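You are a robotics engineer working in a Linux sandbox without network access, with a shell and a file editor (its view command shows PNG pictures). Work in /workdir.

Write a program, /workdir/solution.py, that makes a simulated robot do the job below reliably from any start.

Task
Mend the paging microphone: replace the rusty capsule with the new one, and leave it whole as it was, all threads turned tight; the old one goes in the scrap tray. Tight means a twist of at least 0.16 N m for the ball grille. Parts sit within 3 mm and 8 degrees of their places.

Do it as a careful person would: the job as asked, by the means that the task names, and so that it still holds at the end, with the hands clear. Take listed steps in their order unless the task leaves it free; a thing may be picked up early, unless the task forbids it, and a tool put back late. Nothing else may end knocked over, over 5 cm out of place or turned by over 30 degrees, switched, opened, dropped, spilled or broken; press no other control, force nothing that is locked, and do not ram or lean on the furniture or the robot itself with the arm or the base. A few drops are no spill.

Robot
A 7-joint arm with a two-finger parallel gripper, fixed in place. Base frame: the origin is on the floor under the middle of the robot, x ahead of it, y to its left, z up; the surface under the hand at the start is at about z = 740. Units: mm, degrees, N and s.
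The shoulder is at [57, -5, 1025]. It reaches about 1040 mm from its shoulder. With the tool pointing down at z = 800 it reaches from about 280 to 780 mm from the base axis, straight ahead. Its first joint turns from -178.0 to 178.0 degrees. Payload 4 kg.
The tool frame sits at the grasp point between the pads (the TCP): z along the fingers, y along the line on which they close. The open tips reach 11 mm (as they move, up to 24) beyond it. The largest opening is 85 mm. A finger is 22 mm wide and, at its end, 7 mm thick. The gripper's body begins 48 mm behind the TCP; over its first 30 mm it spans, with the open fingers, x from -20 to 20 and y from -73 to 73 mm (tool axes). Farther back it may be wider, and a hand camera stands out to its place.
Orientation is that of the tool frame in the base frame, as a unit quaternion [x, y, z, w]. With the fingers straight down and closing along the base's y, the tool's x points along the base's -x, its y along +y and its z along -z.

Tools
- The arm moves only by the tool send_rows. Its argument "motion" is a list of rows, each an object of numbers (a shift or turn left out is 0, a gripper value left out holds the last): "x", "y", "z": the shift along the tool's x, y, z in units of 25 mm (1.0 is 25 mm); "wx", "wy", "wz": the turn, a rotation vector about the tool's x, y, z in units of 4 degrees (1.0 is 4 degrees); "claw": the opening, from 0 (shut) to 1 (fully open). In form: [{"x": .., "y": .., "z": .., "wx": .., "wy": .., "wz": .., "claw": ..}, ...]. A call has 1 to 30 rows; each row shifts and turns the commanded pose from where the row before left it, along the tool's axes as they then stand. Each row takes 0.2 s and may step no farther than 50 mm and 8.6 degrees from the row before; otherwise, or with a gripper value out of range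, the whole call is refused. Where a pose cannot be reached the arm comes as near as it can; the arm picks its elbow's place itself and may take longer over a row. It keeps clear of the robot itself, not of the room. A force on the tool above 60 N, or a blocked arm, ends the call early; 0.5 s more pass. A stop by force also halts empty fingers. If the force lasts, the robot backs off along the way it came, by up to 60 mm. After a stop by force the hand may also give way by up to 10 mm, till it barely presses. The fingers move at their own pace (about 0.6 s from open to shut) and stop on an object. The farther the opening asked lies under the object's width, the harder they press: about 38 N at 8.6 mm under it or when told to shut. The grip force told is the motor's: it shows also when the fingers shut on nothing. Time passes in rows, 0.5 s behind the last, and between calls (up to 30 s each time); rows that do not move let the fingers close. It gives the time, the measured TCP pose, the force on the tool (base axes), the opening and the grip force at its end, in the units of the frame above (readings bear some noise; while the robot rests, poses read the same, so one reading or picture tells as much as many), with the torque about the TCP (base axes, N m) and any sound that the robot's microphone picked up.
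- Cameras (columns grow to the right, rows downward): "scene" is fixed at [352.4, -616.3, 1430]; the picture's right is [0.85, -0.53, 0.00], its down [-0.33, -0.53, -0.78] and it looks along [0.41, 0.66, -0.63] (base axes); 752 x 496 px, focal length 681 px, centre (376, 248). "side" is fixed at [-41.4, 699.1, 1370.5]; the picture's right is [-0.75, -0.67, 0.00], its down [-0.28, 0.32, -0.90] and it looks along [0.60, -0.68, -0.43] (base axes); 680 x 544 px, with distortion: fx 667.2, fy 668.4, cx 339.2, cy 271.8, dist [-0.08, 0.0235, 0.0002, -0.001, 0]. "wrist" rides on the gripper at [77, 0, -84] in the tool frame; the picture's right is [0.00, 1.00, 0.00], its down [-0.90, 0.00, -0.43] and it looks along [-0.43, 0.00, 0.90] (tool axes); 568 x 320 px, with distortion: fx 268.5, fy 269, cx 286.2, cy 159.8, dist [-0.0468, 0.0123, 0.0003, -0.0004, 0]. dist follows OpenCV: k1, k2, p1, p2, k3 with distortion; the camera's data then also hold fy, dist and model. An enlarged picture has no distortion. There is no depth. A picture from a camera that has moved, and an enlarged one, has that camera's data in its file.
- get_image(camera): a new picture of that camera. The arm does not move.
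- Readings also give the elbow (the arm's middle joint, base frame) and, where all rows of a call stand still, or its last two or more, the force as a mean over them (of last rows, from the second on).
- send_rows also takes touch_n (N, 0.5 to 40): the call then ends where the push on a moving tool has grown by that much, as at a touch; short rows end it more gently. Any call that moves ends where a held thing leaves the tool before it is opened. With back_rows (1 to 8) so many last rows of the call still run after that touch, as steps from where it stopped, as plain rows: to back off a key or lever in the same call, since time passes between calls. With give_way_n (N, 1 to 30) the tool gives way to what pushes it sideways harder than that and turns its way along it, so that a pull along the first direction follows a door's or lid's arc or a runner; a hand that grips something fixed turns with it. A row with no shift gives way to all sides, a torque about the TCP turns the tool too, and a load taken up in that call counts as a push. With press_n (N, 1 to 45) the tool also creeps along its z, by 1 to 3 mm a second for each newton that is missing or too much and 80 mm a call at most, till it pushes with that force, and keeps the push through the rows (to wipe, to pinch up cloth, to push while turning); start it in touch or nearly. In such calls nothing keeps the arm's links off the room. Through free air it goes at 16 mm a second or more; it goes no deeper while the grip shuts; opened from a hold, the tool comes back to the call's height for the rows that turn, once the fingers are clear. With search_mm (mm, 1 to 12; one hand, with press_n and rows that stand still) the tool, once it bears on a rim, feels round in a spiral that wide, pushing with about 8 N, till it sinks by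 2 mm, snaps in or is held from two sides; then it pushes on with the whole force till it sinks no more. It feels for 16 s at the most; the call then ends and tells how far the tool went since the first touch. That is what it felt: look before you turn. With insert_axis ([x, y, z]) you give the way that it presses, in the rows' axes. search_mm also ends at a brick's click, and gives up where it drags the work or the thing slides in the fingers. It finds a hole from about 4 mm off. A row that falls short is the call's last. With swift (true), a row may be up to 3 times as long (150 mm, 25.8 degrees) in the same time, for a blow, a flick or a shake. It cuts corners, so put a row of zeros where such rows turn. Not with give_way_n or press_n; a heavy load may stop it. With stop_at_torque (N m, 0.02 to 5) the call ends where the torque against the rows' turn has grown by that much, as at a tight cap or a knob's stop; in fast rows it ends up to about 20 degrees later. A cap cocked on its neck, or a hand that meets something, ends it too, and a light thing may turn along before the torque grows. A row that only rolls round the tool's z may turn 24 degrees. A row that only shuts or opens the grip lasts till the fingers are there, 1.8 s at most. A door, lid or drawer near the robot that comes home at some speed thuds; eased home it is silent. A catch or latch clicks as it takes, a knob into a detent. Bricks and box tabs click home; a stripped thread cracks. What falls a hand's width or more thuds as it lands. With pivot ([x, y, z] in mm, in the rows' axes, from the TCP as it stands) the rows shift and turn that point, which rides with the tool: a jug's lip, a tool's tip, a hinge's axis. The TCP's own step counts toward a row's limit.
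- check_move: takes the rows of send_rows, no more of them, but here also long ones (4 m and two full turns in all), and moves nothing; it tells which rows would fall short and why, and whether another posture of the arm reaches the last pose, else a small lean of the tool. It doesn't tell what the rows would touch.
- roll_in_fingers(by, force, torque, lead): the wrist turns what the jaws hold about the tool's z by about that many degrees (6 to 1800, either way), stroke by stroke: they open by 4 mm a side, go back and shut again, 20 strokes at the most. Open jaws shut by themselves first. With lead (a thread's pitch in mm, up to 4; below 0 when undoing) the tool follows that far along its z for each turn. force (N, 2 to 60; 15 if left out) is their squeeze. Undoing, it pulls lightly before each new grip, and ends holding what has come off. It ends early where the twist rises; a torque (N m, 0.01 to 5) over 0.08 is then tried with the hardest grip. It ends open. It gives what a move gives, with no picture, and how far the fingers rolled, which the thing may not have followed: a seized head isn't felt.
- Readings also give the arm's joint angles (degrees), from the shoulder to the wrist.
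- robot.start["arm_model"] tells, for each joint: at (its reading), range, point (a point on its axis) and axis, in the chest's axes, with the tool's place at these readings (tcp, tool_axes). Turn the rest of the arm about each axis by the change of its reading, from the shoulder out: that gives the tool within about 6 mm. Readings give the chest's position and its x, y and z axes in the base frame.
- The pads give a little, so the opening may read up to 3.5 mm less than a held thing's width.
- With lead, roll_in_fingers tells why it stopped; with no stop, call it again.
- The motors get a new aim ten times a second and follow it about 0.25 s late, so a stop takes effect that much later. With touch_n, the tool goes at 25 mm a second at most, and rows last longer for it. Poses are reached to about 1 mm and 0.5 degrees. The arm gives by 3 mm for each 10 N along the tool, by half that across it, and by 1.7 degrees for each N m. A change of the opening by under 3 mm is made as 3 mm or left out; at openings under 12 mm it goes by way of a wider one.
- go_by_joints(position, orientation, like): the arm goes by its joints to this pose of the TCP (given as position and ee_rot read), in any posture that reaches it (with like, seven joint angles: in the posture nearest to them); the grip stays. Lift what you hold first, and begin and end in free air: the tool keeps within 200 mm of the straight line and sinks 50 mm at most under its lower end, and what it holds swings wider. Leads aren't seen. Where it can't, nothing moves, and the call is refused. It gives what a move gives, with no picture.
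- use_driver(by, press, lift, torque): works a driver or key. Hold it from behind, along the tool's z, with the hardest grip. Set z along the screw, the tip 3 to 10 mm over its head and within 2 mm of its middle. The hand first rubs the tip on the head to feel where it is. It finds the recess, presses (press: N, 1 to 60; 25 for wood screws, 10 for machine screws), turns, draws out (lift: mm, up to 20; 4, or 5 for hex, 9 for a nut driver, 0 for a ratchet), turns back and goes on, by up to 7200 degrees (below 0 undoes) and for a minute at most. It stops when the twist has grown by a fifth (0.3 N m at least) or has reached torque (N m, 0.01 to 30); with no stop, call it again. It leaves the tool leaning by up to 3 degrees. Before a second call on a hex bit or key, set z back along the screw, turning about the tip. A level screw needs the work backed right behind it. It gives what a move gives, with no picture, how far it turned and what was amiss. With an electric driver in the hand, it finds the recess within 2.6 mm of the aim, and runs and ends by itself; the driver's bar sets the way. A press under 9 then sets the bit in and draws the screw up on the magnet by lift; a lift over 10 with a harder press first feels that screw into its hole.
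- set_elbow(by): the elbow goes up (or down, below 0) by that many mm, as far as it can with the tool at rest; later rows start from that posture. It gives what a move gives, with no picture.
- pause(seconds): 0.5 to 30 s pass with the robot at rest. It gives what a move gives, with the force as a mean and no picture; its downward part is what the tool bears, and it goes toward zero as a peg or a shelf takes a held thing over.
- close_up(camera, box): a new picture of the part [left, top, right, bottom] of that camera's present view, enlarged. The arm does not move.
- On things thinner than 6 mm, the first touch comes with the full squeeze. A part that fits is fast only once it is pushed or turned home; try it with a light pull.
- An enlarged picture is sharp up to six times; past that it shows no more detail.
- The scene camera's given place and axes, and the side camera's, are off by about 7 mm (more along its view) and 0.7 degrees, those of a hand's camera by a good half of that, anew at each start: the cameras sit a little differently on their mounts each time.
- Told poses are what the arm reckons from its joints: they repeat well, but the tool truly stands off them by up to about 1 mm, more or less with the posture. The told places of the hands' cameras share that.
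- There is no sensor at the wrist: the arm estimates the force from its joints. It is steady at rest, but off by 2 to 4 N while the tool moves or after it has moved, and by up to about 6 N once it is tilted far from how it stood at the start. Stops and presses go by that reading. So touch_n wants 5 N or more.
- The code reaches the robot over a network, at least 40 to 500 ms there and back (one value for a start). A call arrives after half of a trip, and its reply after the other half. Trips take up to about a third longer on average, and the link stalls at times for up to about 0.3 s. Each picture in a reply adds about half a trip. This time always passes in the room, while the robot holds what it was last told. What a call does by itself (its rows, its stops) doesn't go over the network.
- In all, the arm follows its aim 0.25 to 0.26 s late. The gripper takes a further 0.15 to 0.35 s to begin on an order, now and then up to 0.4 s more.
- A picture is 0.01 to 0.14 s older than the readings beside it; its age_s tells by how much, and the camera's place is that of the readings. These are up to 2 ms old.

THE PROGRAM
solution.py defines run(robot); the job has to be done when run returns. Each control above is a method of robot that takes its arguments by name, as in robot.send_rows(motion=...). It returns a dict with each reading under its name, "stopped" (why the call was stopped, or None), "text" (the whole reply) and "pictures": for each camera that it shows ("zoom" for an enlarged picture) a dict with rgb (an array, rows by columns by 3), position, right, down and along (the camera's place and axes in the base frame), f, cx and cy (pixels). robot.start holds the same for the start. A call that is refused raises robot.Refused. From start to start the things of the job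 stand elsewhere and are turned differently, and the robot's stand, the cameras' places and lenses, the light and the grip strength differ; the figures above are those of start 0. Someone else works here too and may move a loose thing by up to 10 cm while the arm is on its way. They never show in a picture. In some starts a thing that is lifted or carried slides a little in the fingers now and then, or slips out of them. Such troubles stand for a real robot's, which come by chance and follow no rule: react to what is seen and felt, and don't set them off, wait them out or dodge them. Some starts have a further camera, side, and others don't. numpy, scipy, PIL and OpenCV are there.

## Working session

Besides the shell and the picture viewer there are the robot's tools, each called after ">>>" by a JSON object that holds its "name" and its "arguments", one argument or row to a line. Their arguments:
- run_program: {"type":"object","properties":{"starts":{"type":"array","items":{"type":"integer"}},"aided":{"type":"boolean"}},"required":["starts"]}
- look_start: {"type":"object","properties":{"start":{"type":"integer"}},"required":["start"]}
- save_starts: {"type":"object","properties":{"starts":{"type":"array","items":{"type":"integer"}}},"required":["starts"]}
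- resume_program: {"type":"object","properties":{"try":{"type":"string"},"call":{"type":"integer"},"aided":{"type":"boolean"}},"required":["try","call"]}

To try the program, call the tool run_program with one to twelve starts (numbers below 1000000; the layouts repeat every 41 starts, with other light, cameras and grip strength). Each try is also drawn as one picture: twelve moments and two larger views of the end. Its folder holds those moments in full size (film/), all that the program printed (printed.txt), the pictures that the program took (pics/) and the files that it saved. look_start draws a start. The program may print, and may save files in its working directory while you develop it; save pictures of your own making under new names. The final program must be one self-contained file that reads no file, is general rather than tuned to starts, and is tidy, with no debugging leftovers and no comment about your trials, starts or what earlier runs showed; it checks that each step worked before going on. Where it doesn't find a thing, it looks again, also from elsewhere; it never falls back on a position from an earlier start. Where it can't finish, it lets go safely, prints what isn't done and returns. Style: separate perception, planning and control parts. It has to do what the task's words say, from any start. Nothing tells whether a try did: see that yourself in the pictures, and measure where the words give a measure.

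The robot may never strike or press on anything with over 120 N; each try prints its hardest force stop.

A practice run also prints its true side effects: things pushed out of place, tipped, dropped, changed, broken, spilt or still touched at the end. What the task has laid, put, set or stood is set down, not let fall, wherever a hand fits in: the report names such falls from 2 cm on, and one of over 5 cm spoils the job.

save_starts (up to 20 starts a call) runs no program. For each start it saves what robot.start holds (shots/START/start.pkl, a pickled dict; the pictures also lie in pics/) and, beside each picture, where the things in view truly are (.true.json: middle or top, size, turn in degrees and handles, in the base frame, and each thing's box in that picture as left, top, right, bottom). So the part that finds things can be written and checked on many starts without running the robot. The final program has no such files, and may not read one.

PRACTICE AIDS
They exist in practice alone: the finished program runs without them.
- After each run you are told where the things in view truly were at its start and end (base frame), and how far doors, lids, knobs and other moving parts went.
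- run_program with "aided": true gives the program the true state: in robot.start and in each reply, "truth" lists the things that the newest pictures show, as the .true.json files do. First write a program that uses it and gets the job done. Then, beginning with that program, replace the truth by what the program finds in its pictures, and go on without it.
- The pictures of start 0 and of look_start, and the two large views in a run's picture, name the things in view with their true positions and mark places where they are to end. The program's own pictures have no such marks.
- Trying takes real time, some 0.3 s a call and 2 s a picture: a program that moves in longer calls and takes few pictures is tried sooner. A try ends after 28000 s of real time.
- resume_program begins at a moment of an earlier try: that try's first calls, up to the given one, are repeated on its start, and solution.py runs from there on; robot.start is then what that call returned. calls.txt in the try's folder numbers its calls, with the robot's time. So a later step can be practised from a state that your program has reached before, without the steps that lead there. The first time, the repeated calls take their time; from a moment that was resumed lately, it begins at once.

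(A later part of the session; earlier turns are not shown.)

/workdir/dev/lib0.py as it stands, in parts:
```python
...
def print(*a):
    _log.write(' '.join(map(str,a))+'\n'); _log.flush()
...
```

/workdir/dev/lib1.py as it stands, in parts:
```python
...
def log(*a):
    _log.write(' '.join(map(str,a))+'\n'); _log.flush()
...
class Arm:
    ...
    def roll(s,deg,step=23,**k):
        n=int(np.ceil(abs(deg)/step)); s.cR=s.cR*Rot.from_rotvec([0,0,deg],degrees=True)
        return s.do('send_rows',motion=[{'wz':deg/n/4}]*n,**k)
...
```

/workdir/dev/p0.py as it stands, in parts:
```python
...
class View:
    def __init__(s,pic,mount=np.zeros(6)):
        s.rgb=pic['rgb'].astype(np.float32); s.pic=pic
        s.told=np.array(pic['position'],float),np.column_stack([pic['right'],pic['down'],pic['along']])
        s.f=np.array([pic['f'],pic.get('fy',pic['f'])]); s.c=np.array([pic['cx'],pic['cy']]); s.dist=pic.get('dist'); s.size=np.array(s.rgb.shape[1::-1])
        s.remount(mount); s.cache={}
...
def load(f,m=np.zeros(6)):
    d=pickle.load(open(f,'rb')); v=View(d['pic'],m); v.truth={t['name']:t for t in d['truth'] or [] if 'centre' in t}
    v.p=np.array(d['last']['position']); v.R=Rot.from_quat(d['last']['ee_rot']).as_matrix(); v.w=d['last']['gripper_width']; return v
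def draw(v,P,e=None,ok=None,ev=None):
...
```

View /workdir/dev/m.png

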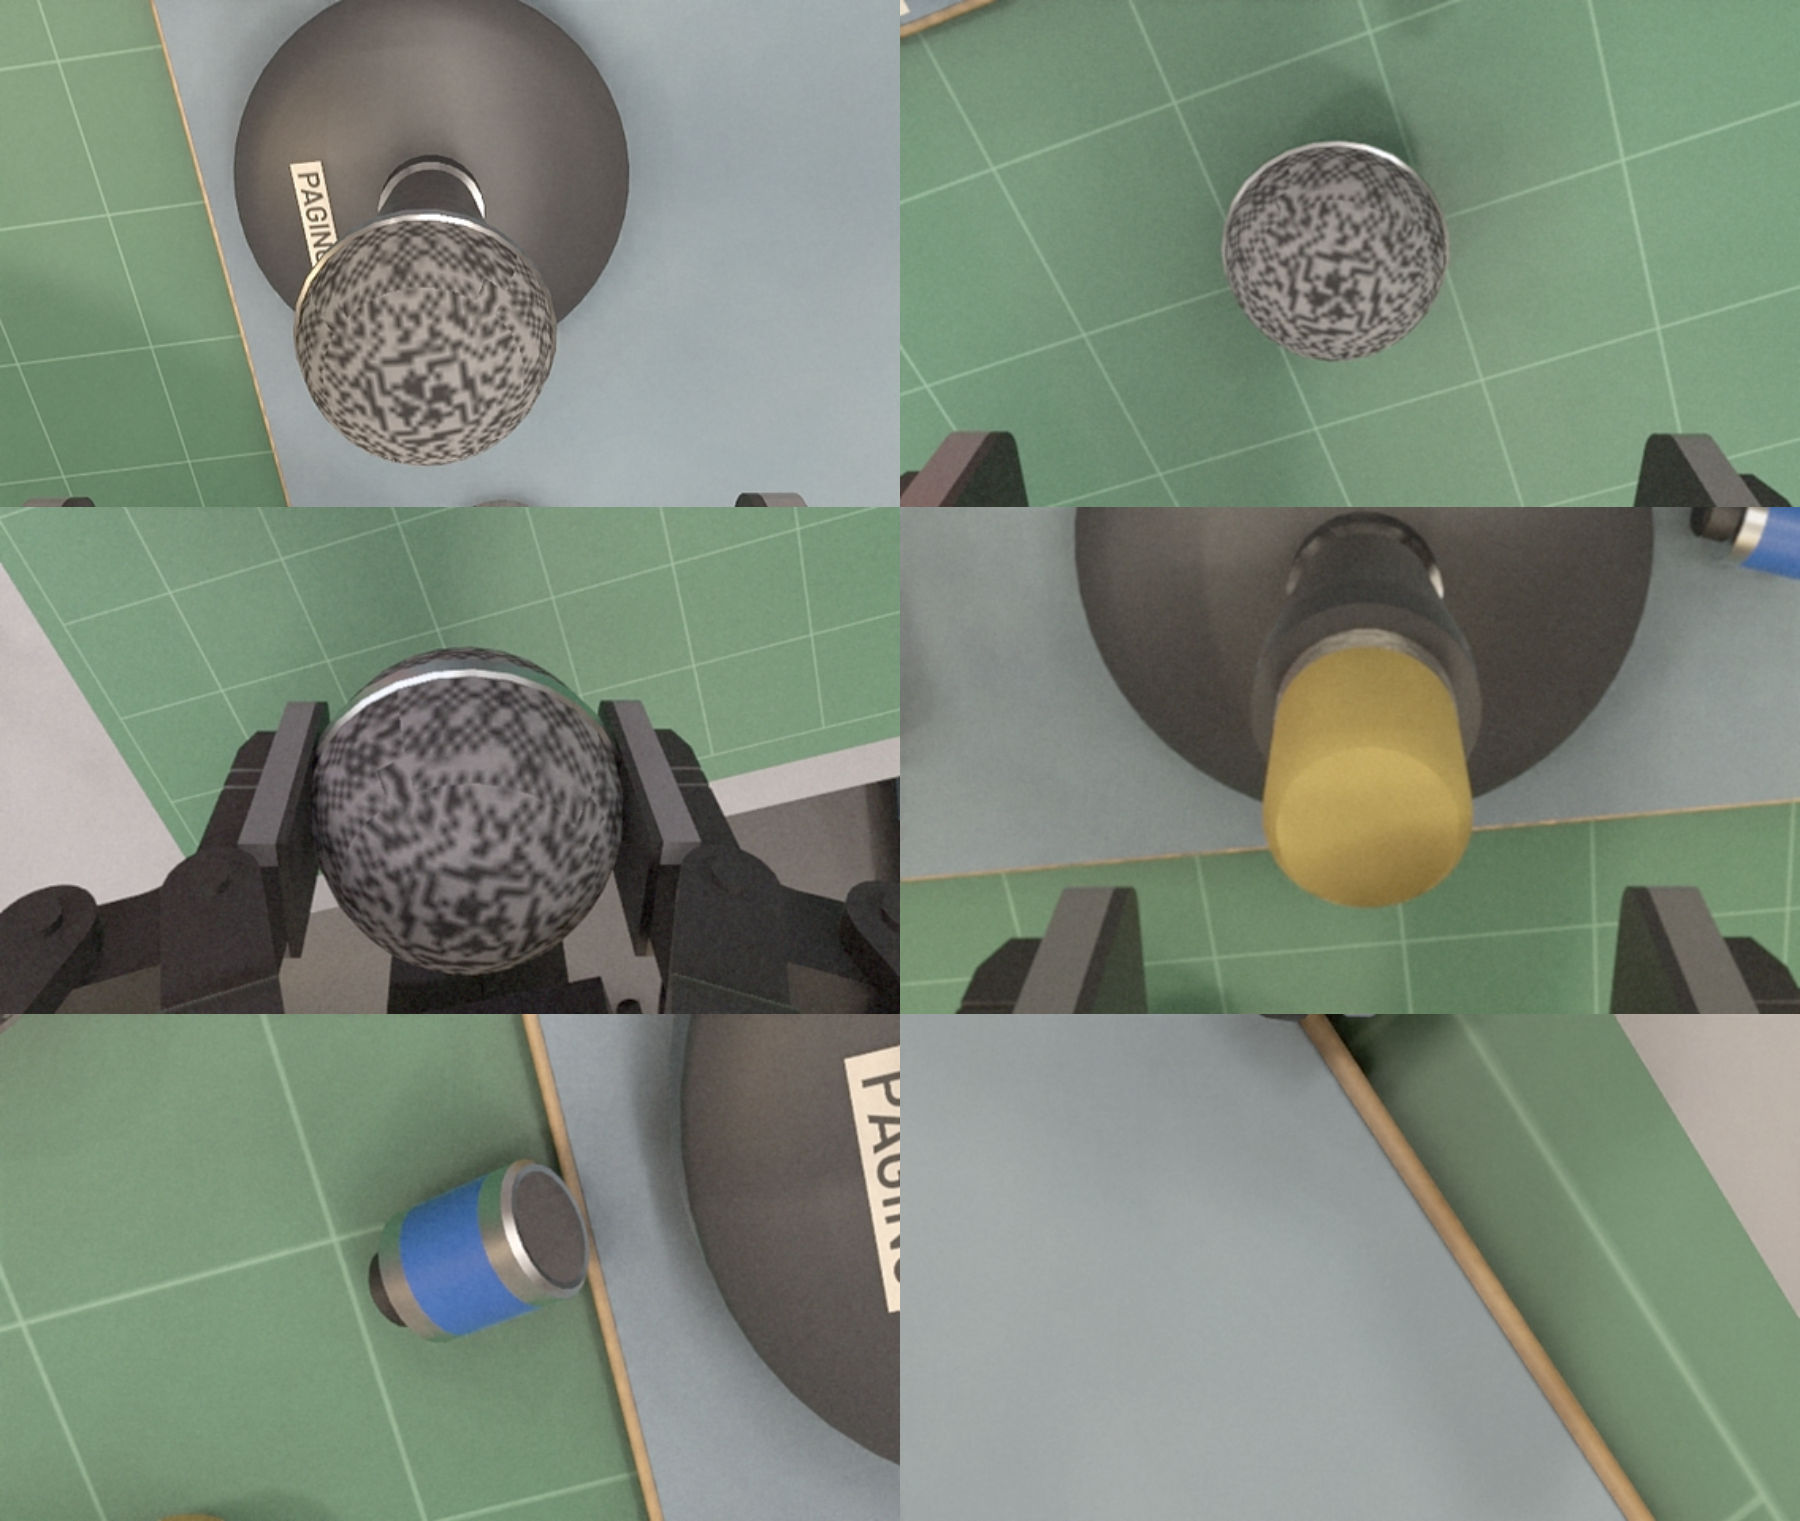

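```bash
cd /workdir && cat > dev/src/10_head.py <<'EOF'
"""Mends the paging microphone: grille off, foam off, rusty capsule to the scrap tray,
new capsule in, foam on, grille screwed tight.

Lengths are in mm, angles in degrees, forces in N; places are in the base frame.
"""
import itertools
from dataclasses import dataclass, field, replace
from typing import Callable

import cv2
import numpy as np
from scipy.spatial.transform import Rotation

UP = np.array([0.0, 0.0, 1.0])


def unit(v):
    v = np.asarray(v, float)
    return v / np.maximum(np.linalg.norm(v, axis=-1, keepdims=True), 1e-9)


def at_height(point, z):
    return np.array([point[0], point[1], z], float)


def level_distance(a, b):
    return float(np.hypot(a[0] - b[0], a[1] - b[1]))


def bearing(degrees):
    """The level unit vector at this angle from the base's x."""
    return np.array([np.cos(np.radians(degrees)), np.sin(np.radians(degrees)), 0.0])


def heading_of(v):
    return float(np.degrees(np.arctan2(v[1], v[0])))


def angle_between(a, b):
    return float(np.degrees(np.arccos(np.clip(unit(a) @ unit(b), -1, 1))))


def wrapped(degrees):
    return (degrees + 180) % 360 - 180


def rotation(vector):
    """The matrix of a rotation vector in degrees."""
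    return Rotation.from_rotvec(np.asarray(vector, float), degrees=True).as_matrix()


def rotation_vector(matrix):
    return Rotation.from_matrix(matrix).as_rotvec(degrees=True)


def swing(a, b):
    """The shortest rotation that takes direction a to direction b."""
    return rotation(unit(np.cross(a, b)) * angle_between(a, b))


def frame_about(axis):
    """Axes (as columns) whose third one is the given axis."""
    first = unit(np.cross(axis, [0.0, 1.0, 0.0] if abs(axis[2]) > 0.7 else UP))
    return np.column_stack([first, np.cross(axis, first), axis])


@dataclass(frozen=True)
class Pose:
    """Where a round part is: its middle, and its axis from its lower to its upper end."""
    centre: np.ndarray
    axis: np.ndarray = field(default_factory=UP.copy)

    @property
    def tilt(self):
        return angle_between(self.axis, UP)


@dataclass(frozen=True)
class Frame:
    """A pose of the tool: the TCP, and the tool's axes as columns."""
    origin: np.ndarray
    axes: np.ndarray

    def shifted(self, by):
        return Frame(self.origin + by, self.axes)

    def at_height(self, z):
        return Frame(at_height(self.origin, z), self.axes)

    def points(self, local):
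        return local @ self.axes.T + self.origin

    def to_base(self, pose):
        return Pose(self.points(pose.centre), self.axes @ pose.axis)

    def to_tool(self, pose):
        return Pose((pose.centre - self.origin) @ self.axes, pose.axis @ self.axes)


EOF
cat > dev/src/20_camera.py <<'EOF'
# ======================================================================================
# Perception: pictures
# ======================================================================================

def fingertip_reach(width):
    """How far the fingertips stand beyond the TCP at this opening."""
    return float(np.interp(width, [0, 20, 35, 50, 66, 85], [23.7, 23.5, 22.3, 20.2, 16.8, 11.0]))


def box_corners(xs, ys, zs):
    return np.array(list(itertools.product(xs, ys, zs)), float)


def sample(image, pixels):
    """Interpolated values of an image at a grid (rows, columns, 2) of pixel positions."""
    pixels = pixels.astype(np.float32)
    return cv2.remap(image, pixels[..., 0], pixels[..., 1], cv2.INTER_LINEAR, borderMode=cv2.BORDER_REPLICATE)


class View:
    """A picture and its camera. The mount (shift and turn in the camera's axes) corrects its told pose."""

    def __init__(self, picture, mount=np.zeros(6), hand=None, width=0.0):
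        self.rgb = cv2.GaussianBlur(picture['rgb'].astype(np.float32), (0, 0), 0.9)
        self.size = np.array(self.rgb.shape[1::-1])
        self.told = Frame(np.array(picture['position'], float),
                          np.column_stack([picture['right'], picture['down'], picture['along']]))
        self.focal = np.array([picture['f'], picture.get('fy', picture['f'])])
        self.middle = np.array([picture['cx'], picture['cy']]) - PIX
        self.distortion = picture.get('dist') or (0.0, 0.0)
        self.remount(mount)
        self.open = np.ones(self.rgb.shape[:2], np.uint8)
        if hand is not None:
            self._hide_fingers(hand, width)
        self._cues = {}

    def remount(self, mount):
        self.mount = mount
        self.origin = self.told.points(mount[:3])
        self.axes = self.told.axes @ rotation(mount[3:])

    def _hide_fingers(self, hand, width):
        tip = fingertip_reach(width)
        inner = width / 2 - 1
        for side in (-1, 1):
            pad = box_corners((-13, 13), side * np.array([inner, inner + 11]), (tip + 2, tip - 39))
            back = box_corners((-13, 13), side * np.array([inner, inner + 19]), (tip - 3, tip - 39))
            links = box_corners((-21, 21), side * np.array([inner, inner + 26]), (tip - 33, -60))
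            knuckle = box_corners((-21, 21), side * np.array([inner, 75]), (-42, -60))
            for corners in (np.vstack([pad, back]), np.vstack([links, knuckle])):
                pixels = np.clip(self.project(hand.points(corners)), -1e4, 1e4)
                cv2.fillConvexPoly(self.open, cv2.convexHull(pixels.astype(np.int32)), 0)

    def project(self, points):
        local = (points - self.origin) @ self.axes
        flat = local[..., :2] / np.maximum(local[..., 2:], 1e-3)
        r2 = np.minimum((flat * flat).sum(-1, keepdims=True), 2.5)
        return flat * (1 + self.distortion[0] * r2 + self.distortion[1] * r2 * r2) * self.focal + self.middle

    def shows(self, pixels):
        """Which of these pixel positions lie in the picture and clear of the fingers."""
        inside = ((pixels > 2) & (pixels < self.size - 3)).all(-1)
        index = np.clip(pixels, 0, self.size - 1).astype(int)
        return inside & (self.open[index[..., 1], index[..., 0]] > 0)

    def magnification(self, point):
        """Pixels for each mm at this point."""
        return self.focal[0] / np.linalg.norm(point - self.origin)

    def cue(self, measure, point):
        """A measure of colour or texture over the picture, for things about as far as the point."""
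        if measure not in self._cues:
            self._cues[measure] = measure(self.rgb, self.magnification(point)).astype(np.float32)
        return self._cues[measure]


PIX = 0.5


def darkness(rgb, _):
    return -np.log(rgb[..., 1:].mean(-1) + 12)


def brightness(rgb, _):
    return np.log(rgb.min(-1) + 12)


def blueness(rgb, _):
    r, g, b = np.moveaxis(rgb, -1, 0)
    return (b - (r + g) / 2) / (b + (r + g) / 2 + 16)


def yellowness(rgb, _):
    r, g, b = np.moveaxis(rgb, -1, 0)
    return (np.minimum(r, 1.3 * g) - b) / (r + b + 16)


def redness(rgb, _):
    r, g, b = np.moveaxis(rgb, -1, 0)
    return (r - np.maximum(g, b)) / (r + np.maximum(g, b) + 16)


def speckle(rgb, magnification):
    """High on the wire mesh of the grille, low on plain faces and on single edges."""
    def morph(image, operation, mm):
        size = 2 * max(1, round(mm * magnification / 2)) + 1
        return cv2.morphologyEx(image, operation, cv2.getStructuringElement(cv2.MORPH_ELLIPSE, (size, size)))

    grey = np.log(rgb.mean(-1) + 12)
    rough = morph(grey, cv2.MORPH_CLOSE, 4) - morph(grey, cv2.MORPH_OPEN, 4)
    return np.minimum(morph(morph(rough, cv2.MORPH_CLOSE, 3), cv2.MORPH_OPEN, 6), 0.3)


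EOF
cat > dev/src/25_fit.py <<'EOF'
# ======================================================================================
# Perception: fitting outlines
# ======================================================================================

def circle(radius, z, angles=np.linspace(0, 2 * np.pi, 72, endpoint=False)):
    return np.column_stack([radius * np.cos(angles), radius * np.sin(angles), np.full(len(angles), float(z))])


@dataclass(frozen=True)
class Solid:
    """A convex solid of revolution, given as (radius, height) pairs, that a cue sets off from its surroundings."""
    profile: tuple
    measure: Callable
    contrast: float

    def outline(self, eye):
        """Points of the outline seen from the eye, and their outward normals; all in the solid's own axes."""
        surface = np.vstack([circle(r, z) for r, z in self.profile])
        seen = (surface - eye) @ frame_about(unit(-eye))
        hull = cv2.convexHull((seen[:, :2] / seen[:, 2:]).astype(np.float32), returnPoints=False).ravel()
        loop = np.append(hull, hull[0])
        run = np.append(0, np.cumsum(np.linalg.norm(np.diff(seen[loop, :2] / seen[loop, 2:], axis=0), axis=1)))
        even = np.linspace(0, run[-1], 100, endpoint=False)
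        points = np.column_stack([np.interp(even, run, surface[loop, i]) for i in range(3)])
        normals = unit(np.cross(np.roll(points, -1, 0) - np.roll(points, 1, 0), points - eye))
        outward = np.sign(((points - surface.mean(0)) * normals).sum(1))
        return points, normals * outward[:, None]


@dataclass(frozen=True)
class Band:
    """A coloured band round a cylinder."""
    radius: float
    low: float
    high: float
    measure: Callable
    contrast: float

    def outline(self, eye):
        facing = np.arctan2(eye[1], eye[0])
        half = np.arccos(min(0.99, self.radius / max(np.hypot(eye[0], eye[1]), 1e-3)))
        angles = facing + np.linspace(-0.8, 0.8, 30) * half
        points, normals = [], []
        for z, sign in ((self.low, -1), (self.high, 1)):
            points.append(circle(self.radius, z, angles))
            across = unit(np.cross(circle(1, 0, angles + np.pi / 2), points[-1] - eye))
            normals.append(across * np.sign(across[:, 2:]) * sign)
            normals.append(circle(1, 0, np.full(15, facing + sign * half)))
            points.append(normals[-1] * self.radius + np.outer(np.linspace(self.low + 1, self.high - 1, 15), UP))
        return np.vstack(points), np.vstack(normals)


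@dataclass(frozen=True)
class Edges:
    """The edges found in one view near a shape's outline."""
    view: View
    points: np.ndarray
    pixels: np.ndarray
    normals: np.ndarray
    expected: int

    def misses(self, points):
        """How far (mm) these points lie outside the edges."""
        return ((self.view.project(points) - self.pixels) * self.normals).sum(1)


def find_edges(view, shape, pose, reach):
    """Looks up to `reach` mm to both sides of the outline for the strongest fall of the shape's cue."""
    axes = frame_about(pose.axis)
    points, normals = shape.outline((view.origin - pose.centre) @ axes)
    points, normals = points @ axes.T + pose.centre, normals @ axes.T
    pixels = view.project(points)
    outward = view.project(points + 0.1 * normals) - pixels
    scale = np.maximum(np.linalg.norm(outward, axis=1) / 0.1, 1e-3)
    outward = unit(outward)
    span, window = max(3, int(reach * np.median(scale))), max(2, round(0.4 * np.median(scale)))
    steps = np.arange(-span - window, span + window + 1)
    profiles = sample(view.cue(shape.measure, pose.centre), pixels[:, None] + outward[:, None] * steps[:, None])
    kernel = np.concatenate([np.ones(window), [0], -np.ones(window)])[None] / window
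    fall = cv2.filter2D(profiles, -1, kernel)[:, window:-window]
    best = np.clip(fall.argmax(1), 1, 2 * span - 1)
    before, peak, after = (fall[np.arange(len(best)), best + k] for k in (-1, 0, 1))
    offset = best - span + np.clip(0.5 * (before - after) / np.minimum(before - 2 * peak + after, -1e-9), -1, 1)
    found = pixels + outward * offset[:, None]
    visible = view.shows(pixels)
    good = visible & view.shows(found) & (peak > shape.contrast)
    return Edges(view, points[good], found[good], (outward / scale[:, None])[good], int(visible.sum()))


@dataclass(frozen=True)
class Fit:
    pose: Pose
    support: float      # the share of the visible outline that lies on edges
    mount: np.ndarray


def fit(sightings, start, shift, turn=0.0, axes=np.eye(3), remount=0.0, reach=5.0):
    """Fits one pose to (view, shape) pairs.

    `shift` and `turn` tell how far the pose may be from the start, along and about the given axes;
    `remount` tells the same for the camera's mount.
    """
    slack = np.concatenate([np.broadcast_to(shift, 3), np.broadcast_to(turn, 3), np.broadcast_to(remount, 6)])
    free = np.flatnonzero(slack)
    mount = sightings[0][0].mount
    state = np.zeros(12)

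    def apply(change):
        if np.any(remount):
            for view, _ in sightings:
                view.remount(mount + change[6:])
        return Pose(start.centre + axes @ change[:3], rotation(axes @ change[3:6]) @ start.axis)

    def misses(edges, pose, change):
        moved = apply(change)
        spin = swing(pose.axis, moved.axis)
        return np.concatenate([e.misses((e.points - pose.centre) @ spin.T + moved.centre) for e in edges])

    for span in np.geomspace(reach, 1.2, 5):
        pose = apply(state)
        edges = [find_edges(view, shape, pose, span) for view, shape in sightings]
        slopes = np.column_stack([(misses(edges, pose, state + 0.05 * np.eye(12)[i]) - misses(edges, pose, state)) / 0.05
                                  for i in free])
        for tolerance in np.geomspace(span, span / 4, 4):
            miss = misses(edges, pose, state)
            weights = 1 / (1 + (miss / tolerance) ** 2) ** 2
            stiffness = slopes.T @ (slopes * weights[:, None]) + np.diag(slack[free] ** -2.0)
            state[free] -= np.linalg.solve(stiffness, slopes.T @ (weights * miss) + state[free] / slack[free] ** 2)
    close = np.abs(misses(edges, pose, state)) < 0.6
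    expected = max(sum(e.expected for e in edges), 25 * len(edges))
    return Fit(apply(state), close.sum() / expected, mount + state[6:])


EOF
cat > dev/dv.py <<'EOF'
import glob,pickle,json,sys
_src=''.join(open(f).read() for f in sorted(glob.glob('/workdir/dev/src/*.py')))
exec(compile(_src,'solution','exec'),globals())
np.set_printoptions(precision=2,suppress=True,linewidth=200)
def load(f,m=np.zeros(6)):
    d=pickle.load(open(f,'rb')); L=d['last']; hand=Frame(np.array(L['position']),Rotation.from_quat(L['ee_rot']).as_matrix())
    wrist=np.linalg.norm(np.array(d['pic']['position'])-hand.origin)<130
    v=View(d['pic'],m,hand if wrist else None,L['gripper_width']); v.raw=d['pic']['rgb']; v.truth={t['name']:t for t in d['truth'] or [] if 'centre' in t}
    v.hand=hand; v.w=L['gripper_width']; return v
def draw(v,items=(),cue=None,txt=''):
    im=(255*(v.raw[:,:,::-1]/255)**0.7).astype(np.uint8).copy()
    if cue is not None: im=cv2.cvtColor(cv2.normalize(cue,None,0,255,cv2.NORM_MINMAX).astype(np.uint8),cv2.COLOR_GRAY2BGR)
    cv2.drawContours(im,cv2.findContours(1-v.open,cv2.RETR_LIST,cv2.CHAIN_APPROX_SIMPLE)[0],-1,(255,0,255),1)
    for shape,pose in items:
        A=frame_about(pose.axis); P,N=shape.outline((v.origin-pose.centre)@A)
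        for u in np.clip(v.project(P@A.T+pose.centre),-1e4,1e4): cv2.circle(im,tuple((u*8).astype(int)),8,(0,255,255),-1,cv2.LINE_AA,3)
        for u in find_edges(v,shape,pose,1.2).pixels: cv2.circle(im,tuple((u*8).astype(int)),8,(0,0,255),-1,cv2.LINE_AA,3)
    cv2.putText(im,txt,(4,18),0,0.6,(0,255,255),2)
    return im
def tile(ims,n,w,out='/workdir/dev/m.png'):
    h=int(w*ims[0].shape[0]/ims[0].shape[1]); ims=[cv2.resize(i,(w,h),interpolation=cv2.INTER_AREA) for i in ims]
    while len(ims)%n: ims.append(ims[0]*0)
    cv2.imwrite(out,np.vstack([np.hstack(ims[i:i+n]) for i in range(0,len(ims),n)]))
def truth(s):
    T={}
    for f in glob.glob(f'/workdir/shots/{s}/pics/*.true.json'):
        for t in json.load(open(f))['things']:
            if 'centre' in t: T[t['name']]=t
    return T
EOF
cat > dev/t3.py <<'EOF'
exec(open('/workdir/dev/dv.py').read())
import time
def ball(r,z0=0): return tuple((r*np.cos(a),z0+r*np.sin(a)) for a in np.radians(np.arange(-50,90,8)))
BASE=Solid(((60,0),(60,10)),darkness,0.08)
GR=Solid(tuple((r,z+114.5) for r,z in ball(25)+((26,-1.5),(26,1.5))),speckle,0.06)
ims=[]
for s in (1,2,4,20,26,33):
    vs=[load(f'runs/009_start{s}/{n}{i}.pkl') for n in ('cal','calz') for i in (0,1,2,4,5)]
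    c=at_height(vs[0].truth['ball grille']['centre'],749)
    t=time.time()
    f=fit([(v,BASE) for v in vs]+[(v,GR) for v in vs[5:]],Pose(c),(10,10,0),remount=(4,4,4,.4,.4,.4),reach=10)
    print(s,f.pose.centre-c,f.support,f.mount,round(time.time()-t,1))
    for sh,name in ((BASE,'base'),(GR,'grille')):
        print('   ',name,[(np.round(fit([(v,sh)],f.pose,(5,5,0),reach=2).pose.centre-f.pose.centre,1)[:2].tolist()) for v in vs[5:]], [round(float(np.median(e.misses(e.points))),2) for e in [find_edges(v,sh,f.pose,1.5) for v in vs]])
    ims+= [draw(vs[k],[(BASE,f.pose),(GR,f.pose)]) for k in (0,6)]
tile(ims,3,640)
EOF
python3 dev/t3.py
```

```text
Traceback (most recent call last):
  File "/workdir/dev/t3.py", line 8, in <module>
    vs=[load(f'runs/009_start{s}/{n}{i}.pkl') for n in ('cal','calz') for i in (0,1,2,4,5)]
        ~~~~^^^^^^^^^^^^^^^^^^^^^^^^^^^^^^^^^
  File "<string>", line 8, in load
  File "solution", line 129, in __init__
ValueError: The truth value of an array with more than one element is ambiguous. Use a.any() or a.all()
```

View /workdir/dev/m.png

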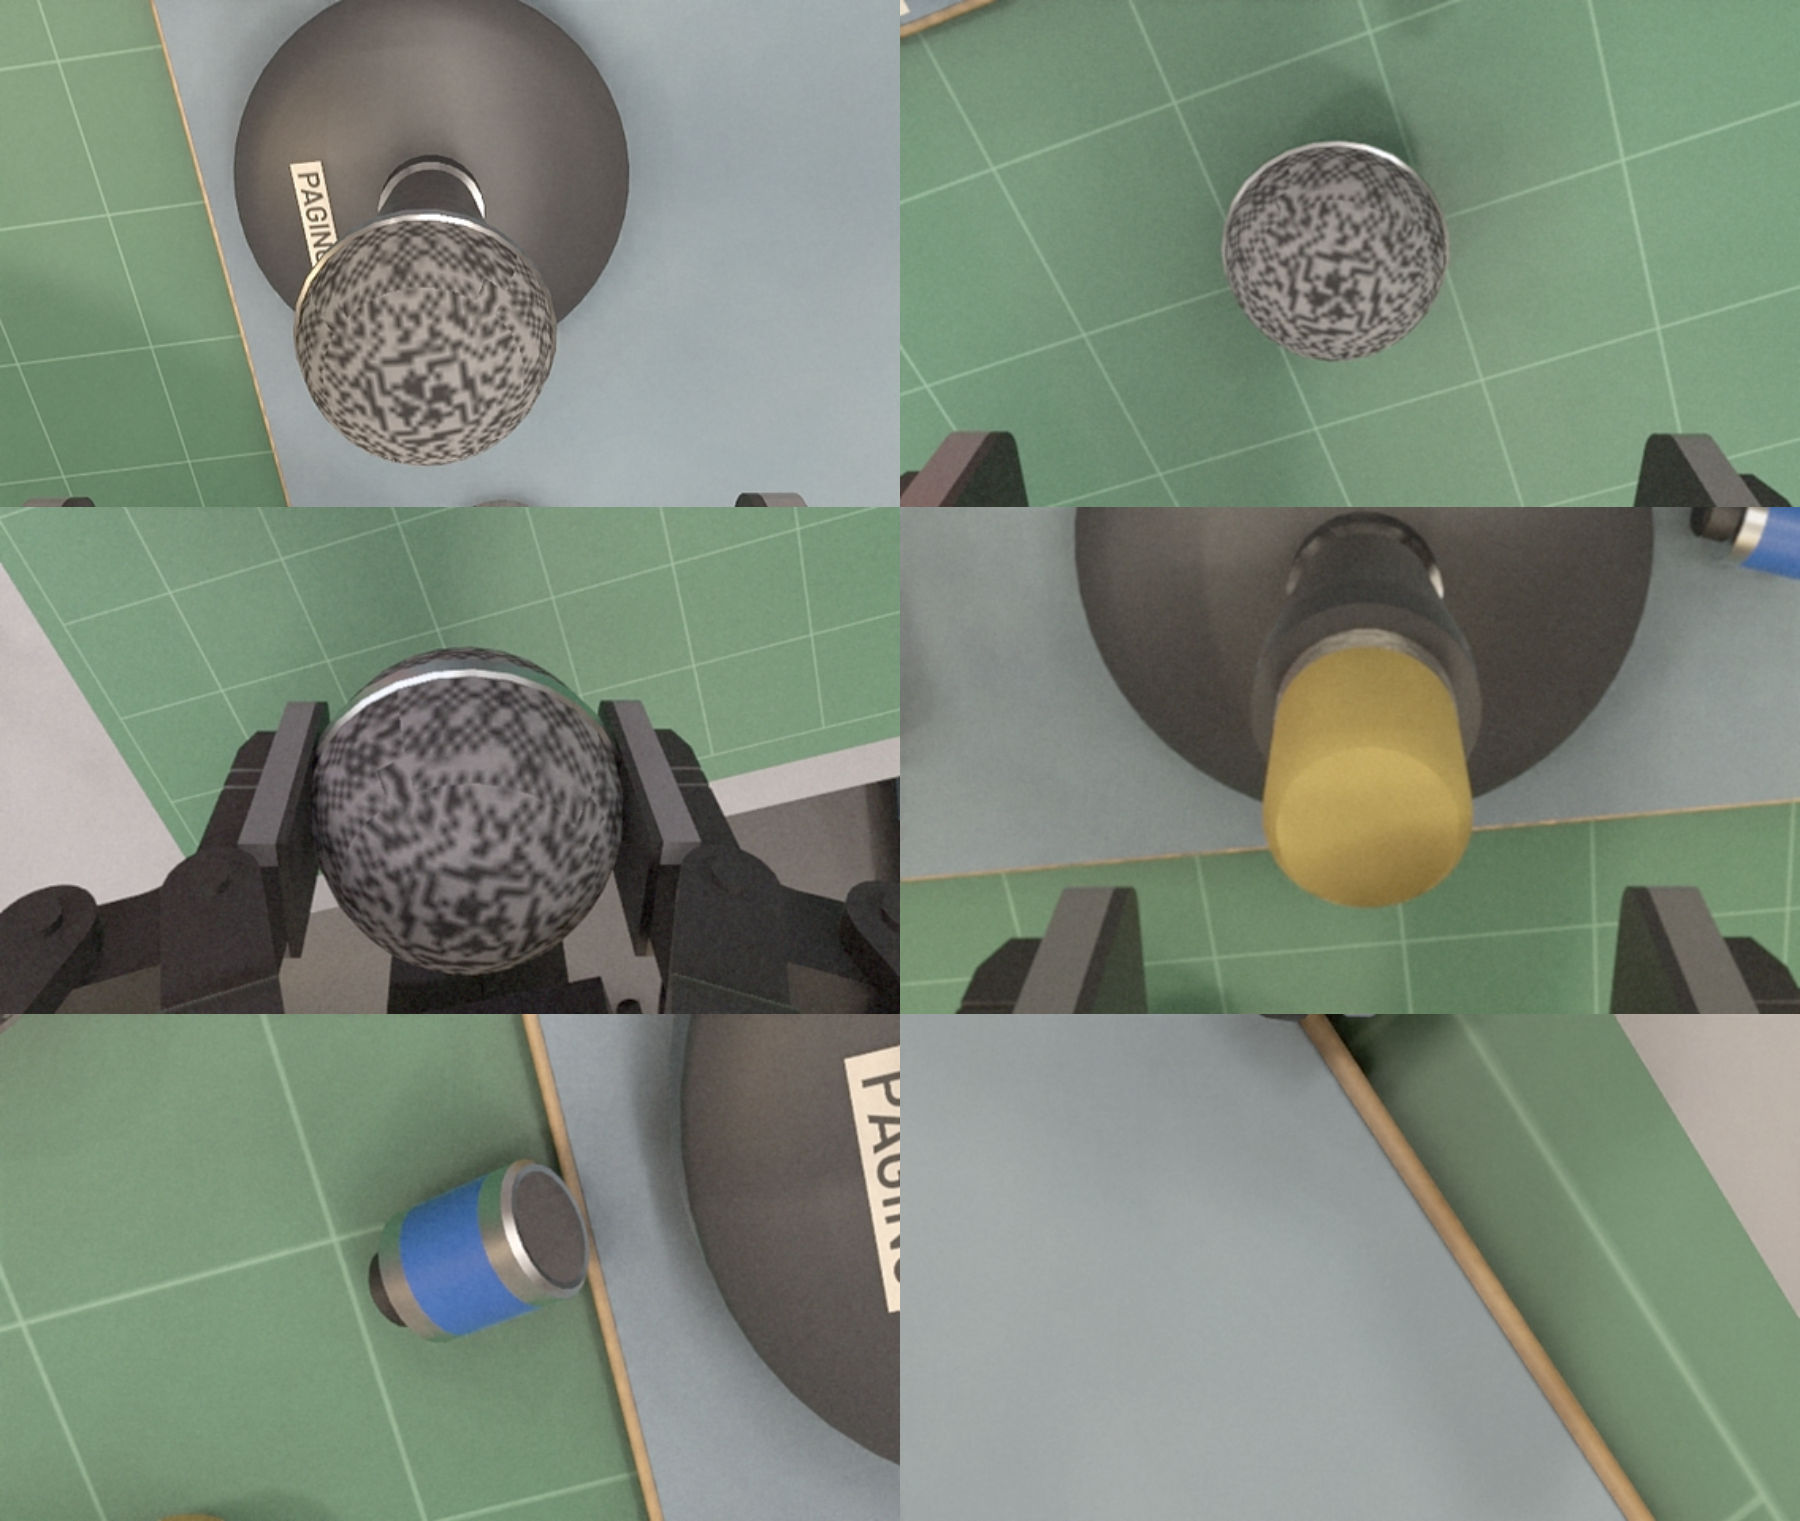

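```bash
cd /workdir && sed -i "s/self.distortion = picture.get('dist') or (0.0, 0.0)/self.distortion = picture.get('dist', (0.0, 0.0))/" dev/src/20_camera.py && python3 - <<'EOF'
import pickle
d=pickle.load(open('runs/009_start1/calz0.pkl','rb')); print({k:v for k,v in d['pic'].items() if k!='rgb'})
EOF
python3 dev/t3.py
```

```text
{'position': array([ 661.2,  -80.3, 1020.1]), 'right': array([-0.1334, -0.9911,  0.0038]), 'down': array([-0.8959,  0.1222,  0.4272]), 'along': array([-0.4238,  0.0535, -0.9042]), 'f': 545.4, 'cx': 289.4, 'cy': 202.4, 'age_s': 0.039}
1 [0.25 1.02 0.  ] 0.6835799859055673 [4.16 1.72 5.33 0.83 0.5  0.13] 0.2
    base [[0.1, 0.0], [0.1, -0.1], [-0.2, 0.0], [-0.0, -0.1], [-0.0, -0.1]] [0.01, 0.01, -0.06, -0.07, 0.01, -0.09, -0.08, -0.13, -0.19, -0.15]
    grille [[0.4, -0.0], [-0.1, 0.4], [0.1, 0.4], [-0.1, -0.6], [0.1, 0.1]] [0.55, 0.94, 0.76, 0.68, 0.89, 0.67, 0.64, 0.55, 0.58, 0.61]
2 [-0.85 -0.91  0.  ] 0.6630977872947894 [ 1.67  4.95  8.38  1.13 -0.06 -0.04] 0.2
    base [[0.4, -0.2], [0.1, 0.0], [-0.3, 0.1], [-0.1, 0.1], [0.0, -0.0]] [-0.05, -0.02, 0.01, -0.03, 0.04, -0.25, -0.16, -0.16, -0.27, -0.21]
    grille [[0.9, -0.5], [0.2, 0.8], [-0.5, 0.3], [-0.1, 0.0], [-0.2, 0.2]] [0.61, 0.94, 0.62, 0.63, 0.73, 0.62, 0.62, 0.54, 0.59, 0.46]
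4 [ 1.07 -0.31  0.  ] 0.6533333333333333 [-2.56 -0.05 -7.55  1.55  0.21  0.13] 0.2
    base [[-0.3, -0.3], [-0.1, -0.1], [0.2, 0.1], [0.1, -0.4], [0.1, -0.2]] [0.09, -0.15, -0.07, -0.2, -0.1, 0.11, -0.13, -0.21, -0.26, 0.02]
    grille [[-0.2, -0.5], [0.0, 0.8], [-0.4, 0.3], [-0.1, -0.6], [-0.5, -0.2]] [0.6, 1.03, 0.79, 0.61, 0.66, 0.43, 0.58, 0.42, 0.45, 0.51]
20 [-0.04  0.41  0.  ] 0.5586592178770949 [-2.03  4.26  0.1   1.45  0.11  0.07] 0.2
    base [[-0.2, 0.3], [0.1, -0.3], [-0.1, -0.5], [-0.2, -0.3], [-0.1, -0.1]] [-0.2, 0.09, -0.29, 0.17, -0.02, -0.1, -0.23, -0.25, -0.21, -0.22]
    grille [[0.6, 0.3], [-0.2, -0.3], [-0.1, 0.1], [-0.1, -1.5], [-0.6, 0.0]] [0.36, 0.68, 0.34, 0.67, 0.79, 0.55, 0.52, 0.38, 0.56, 0.48]
26 [0.09 0.1  0.  ] 0.6950704225352112 [-3.09  4.57 -3.78  0.75 -0.16 -0.05] 0.2
    base [[-0.2, -0.1], [0.1, 0.1], [-0.3, 0.2], [-0.0, -0.1], [0.2, -0.2]] [0.1, -0.04, -0.17, -0.04, 0.12, -0.07, -0.16, -0.26, -0.2, -0.04]
    grille [[-0.3, -0.0], [-0.0, 0.5], [-0.0, 0.2], [-0.1, -0.6], [-0.1, 0.0]] [0.59, 0.74, 0.7, 0.48, 0.67, 0.55, 0.49, 0.42, 0.55, 0.48]
33 [0.21 1.36 0.  ] 0.6583094555873925 [-0.4   4.34 10.76  1.06 -0.3  -0.14] 0.2
    base [[0.0, -0.2], [0.0, 0.0], [-0.3, 0.2], [0.0, -0.1], [0.1, -0.1]] [-0.03, -0.03, -0.07, -0.03, 0.02, -0.15, -0.16, -0.21, -0.19, -0.15]
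    grille [[0.4, -0.6], [-0.2, 0.5], [-0.7, 0.1], [-0.1, 0.6], [-0.4, -0.1]] [0.65, 0.72, 0.76, 0.72, 0.69, 0.66, 0.56, 0.57, 0.63, 0.51]
```

View /workdir/dev/m.png

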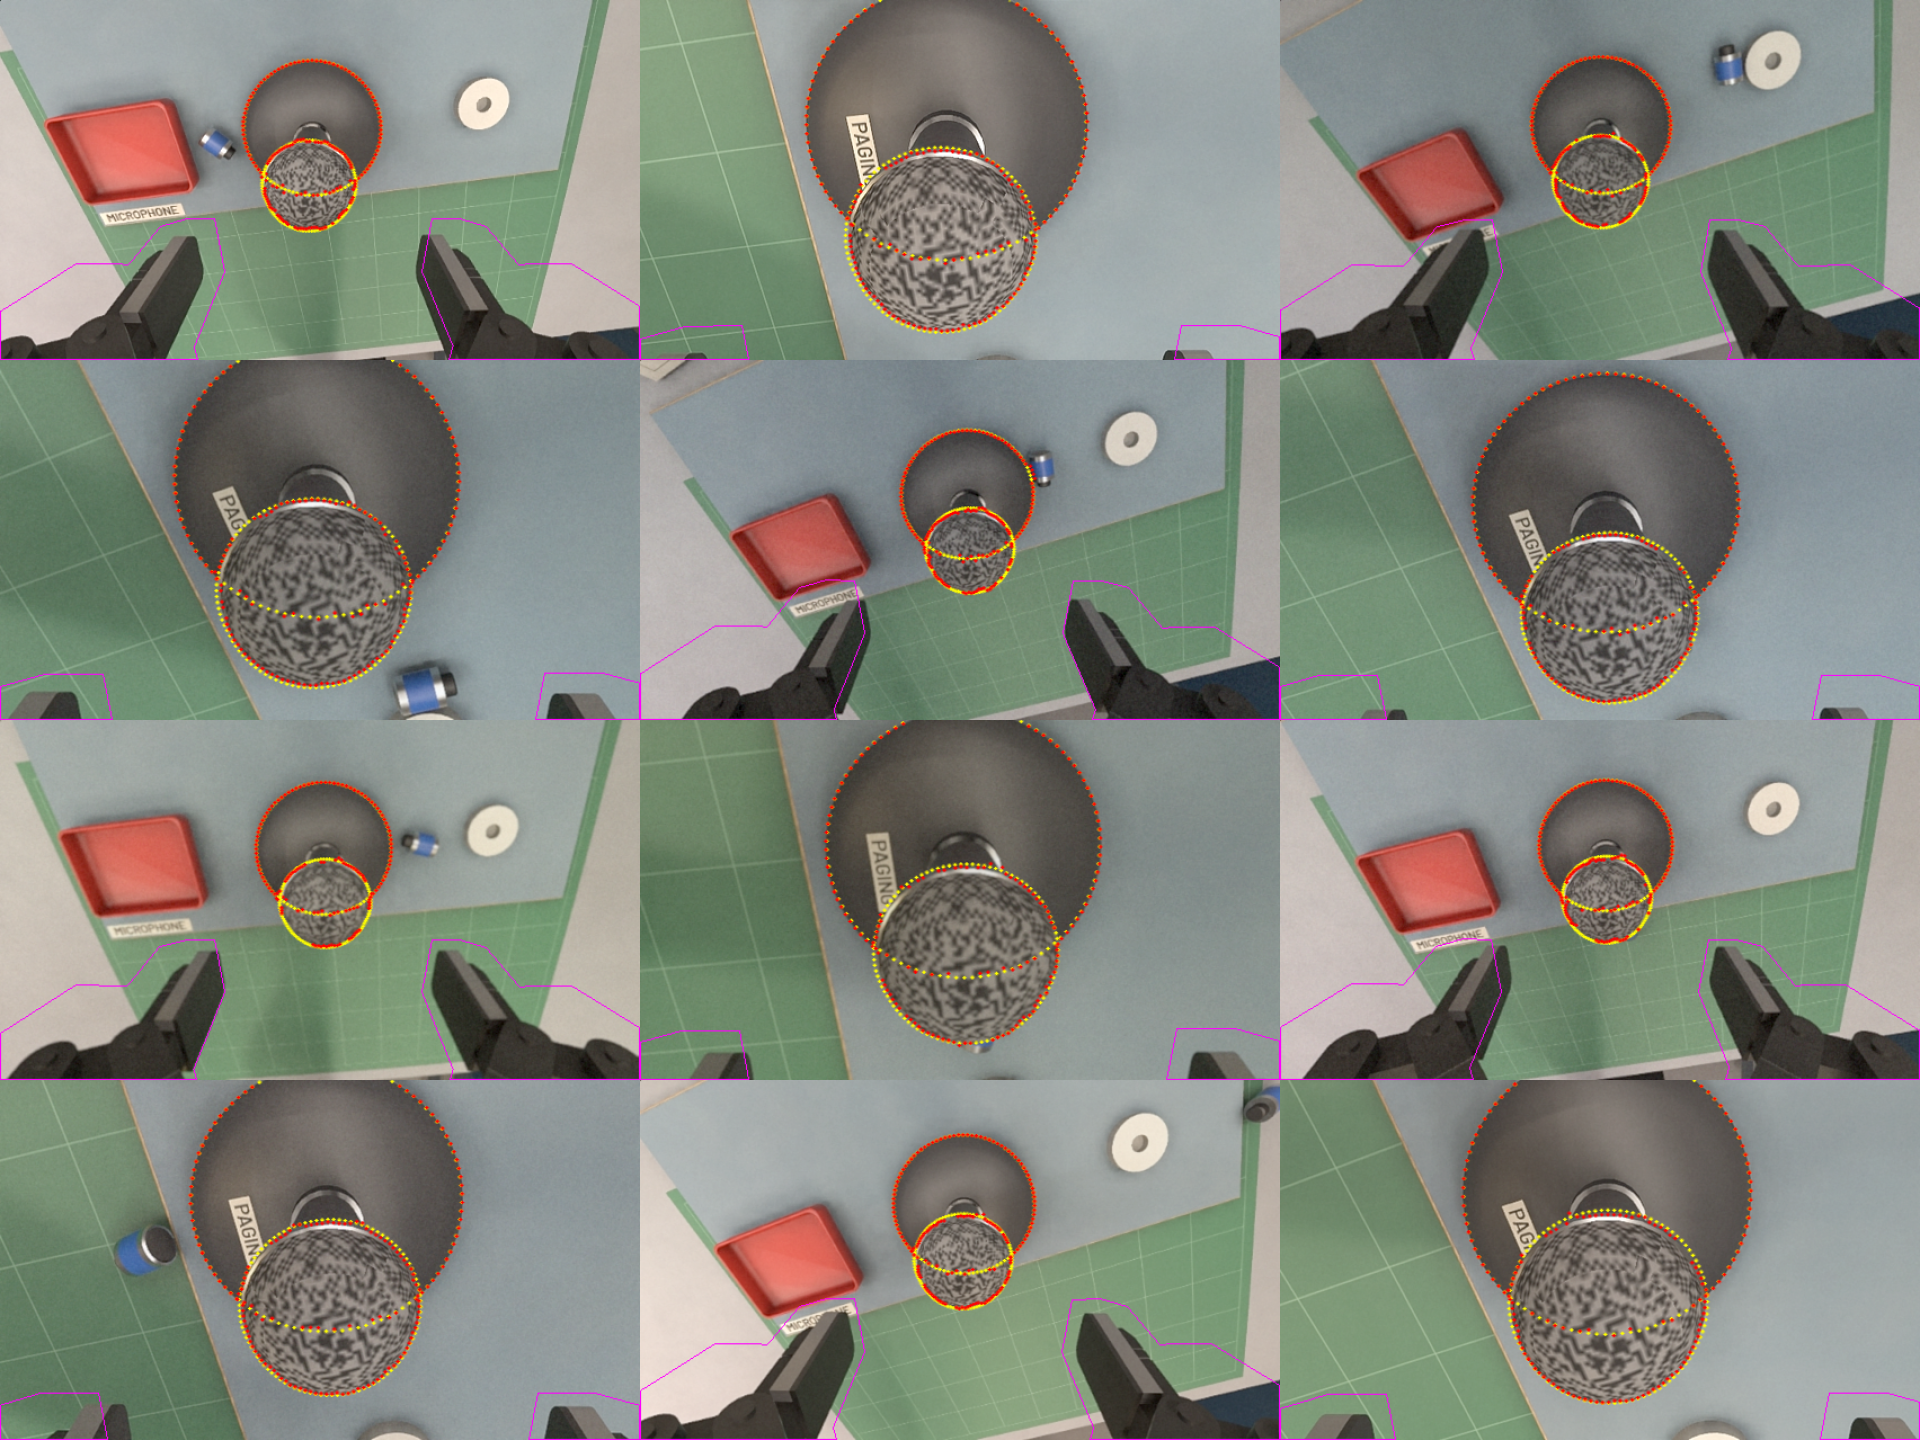

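```bash
cd /workdir && python3 - <<'EOF'
import cv2,numpy as np
ims=[]
for s in (1,20):
    im=cv2.imread(f'runs/009_start{s}/cal0.png'); im=(255*(im/255)**0.6).astype(np.uint8)
    ims.append(np.hstack([cv2.resize(im[190:320,x:x+150],None,fx=6,fy=6,interpolation=cv2.INTER_CUBIC) for x in (70,350)]))
cv2.imwrite('dev/m.png',np.vstack(ims))
EOF
```

```text
(no output)
```

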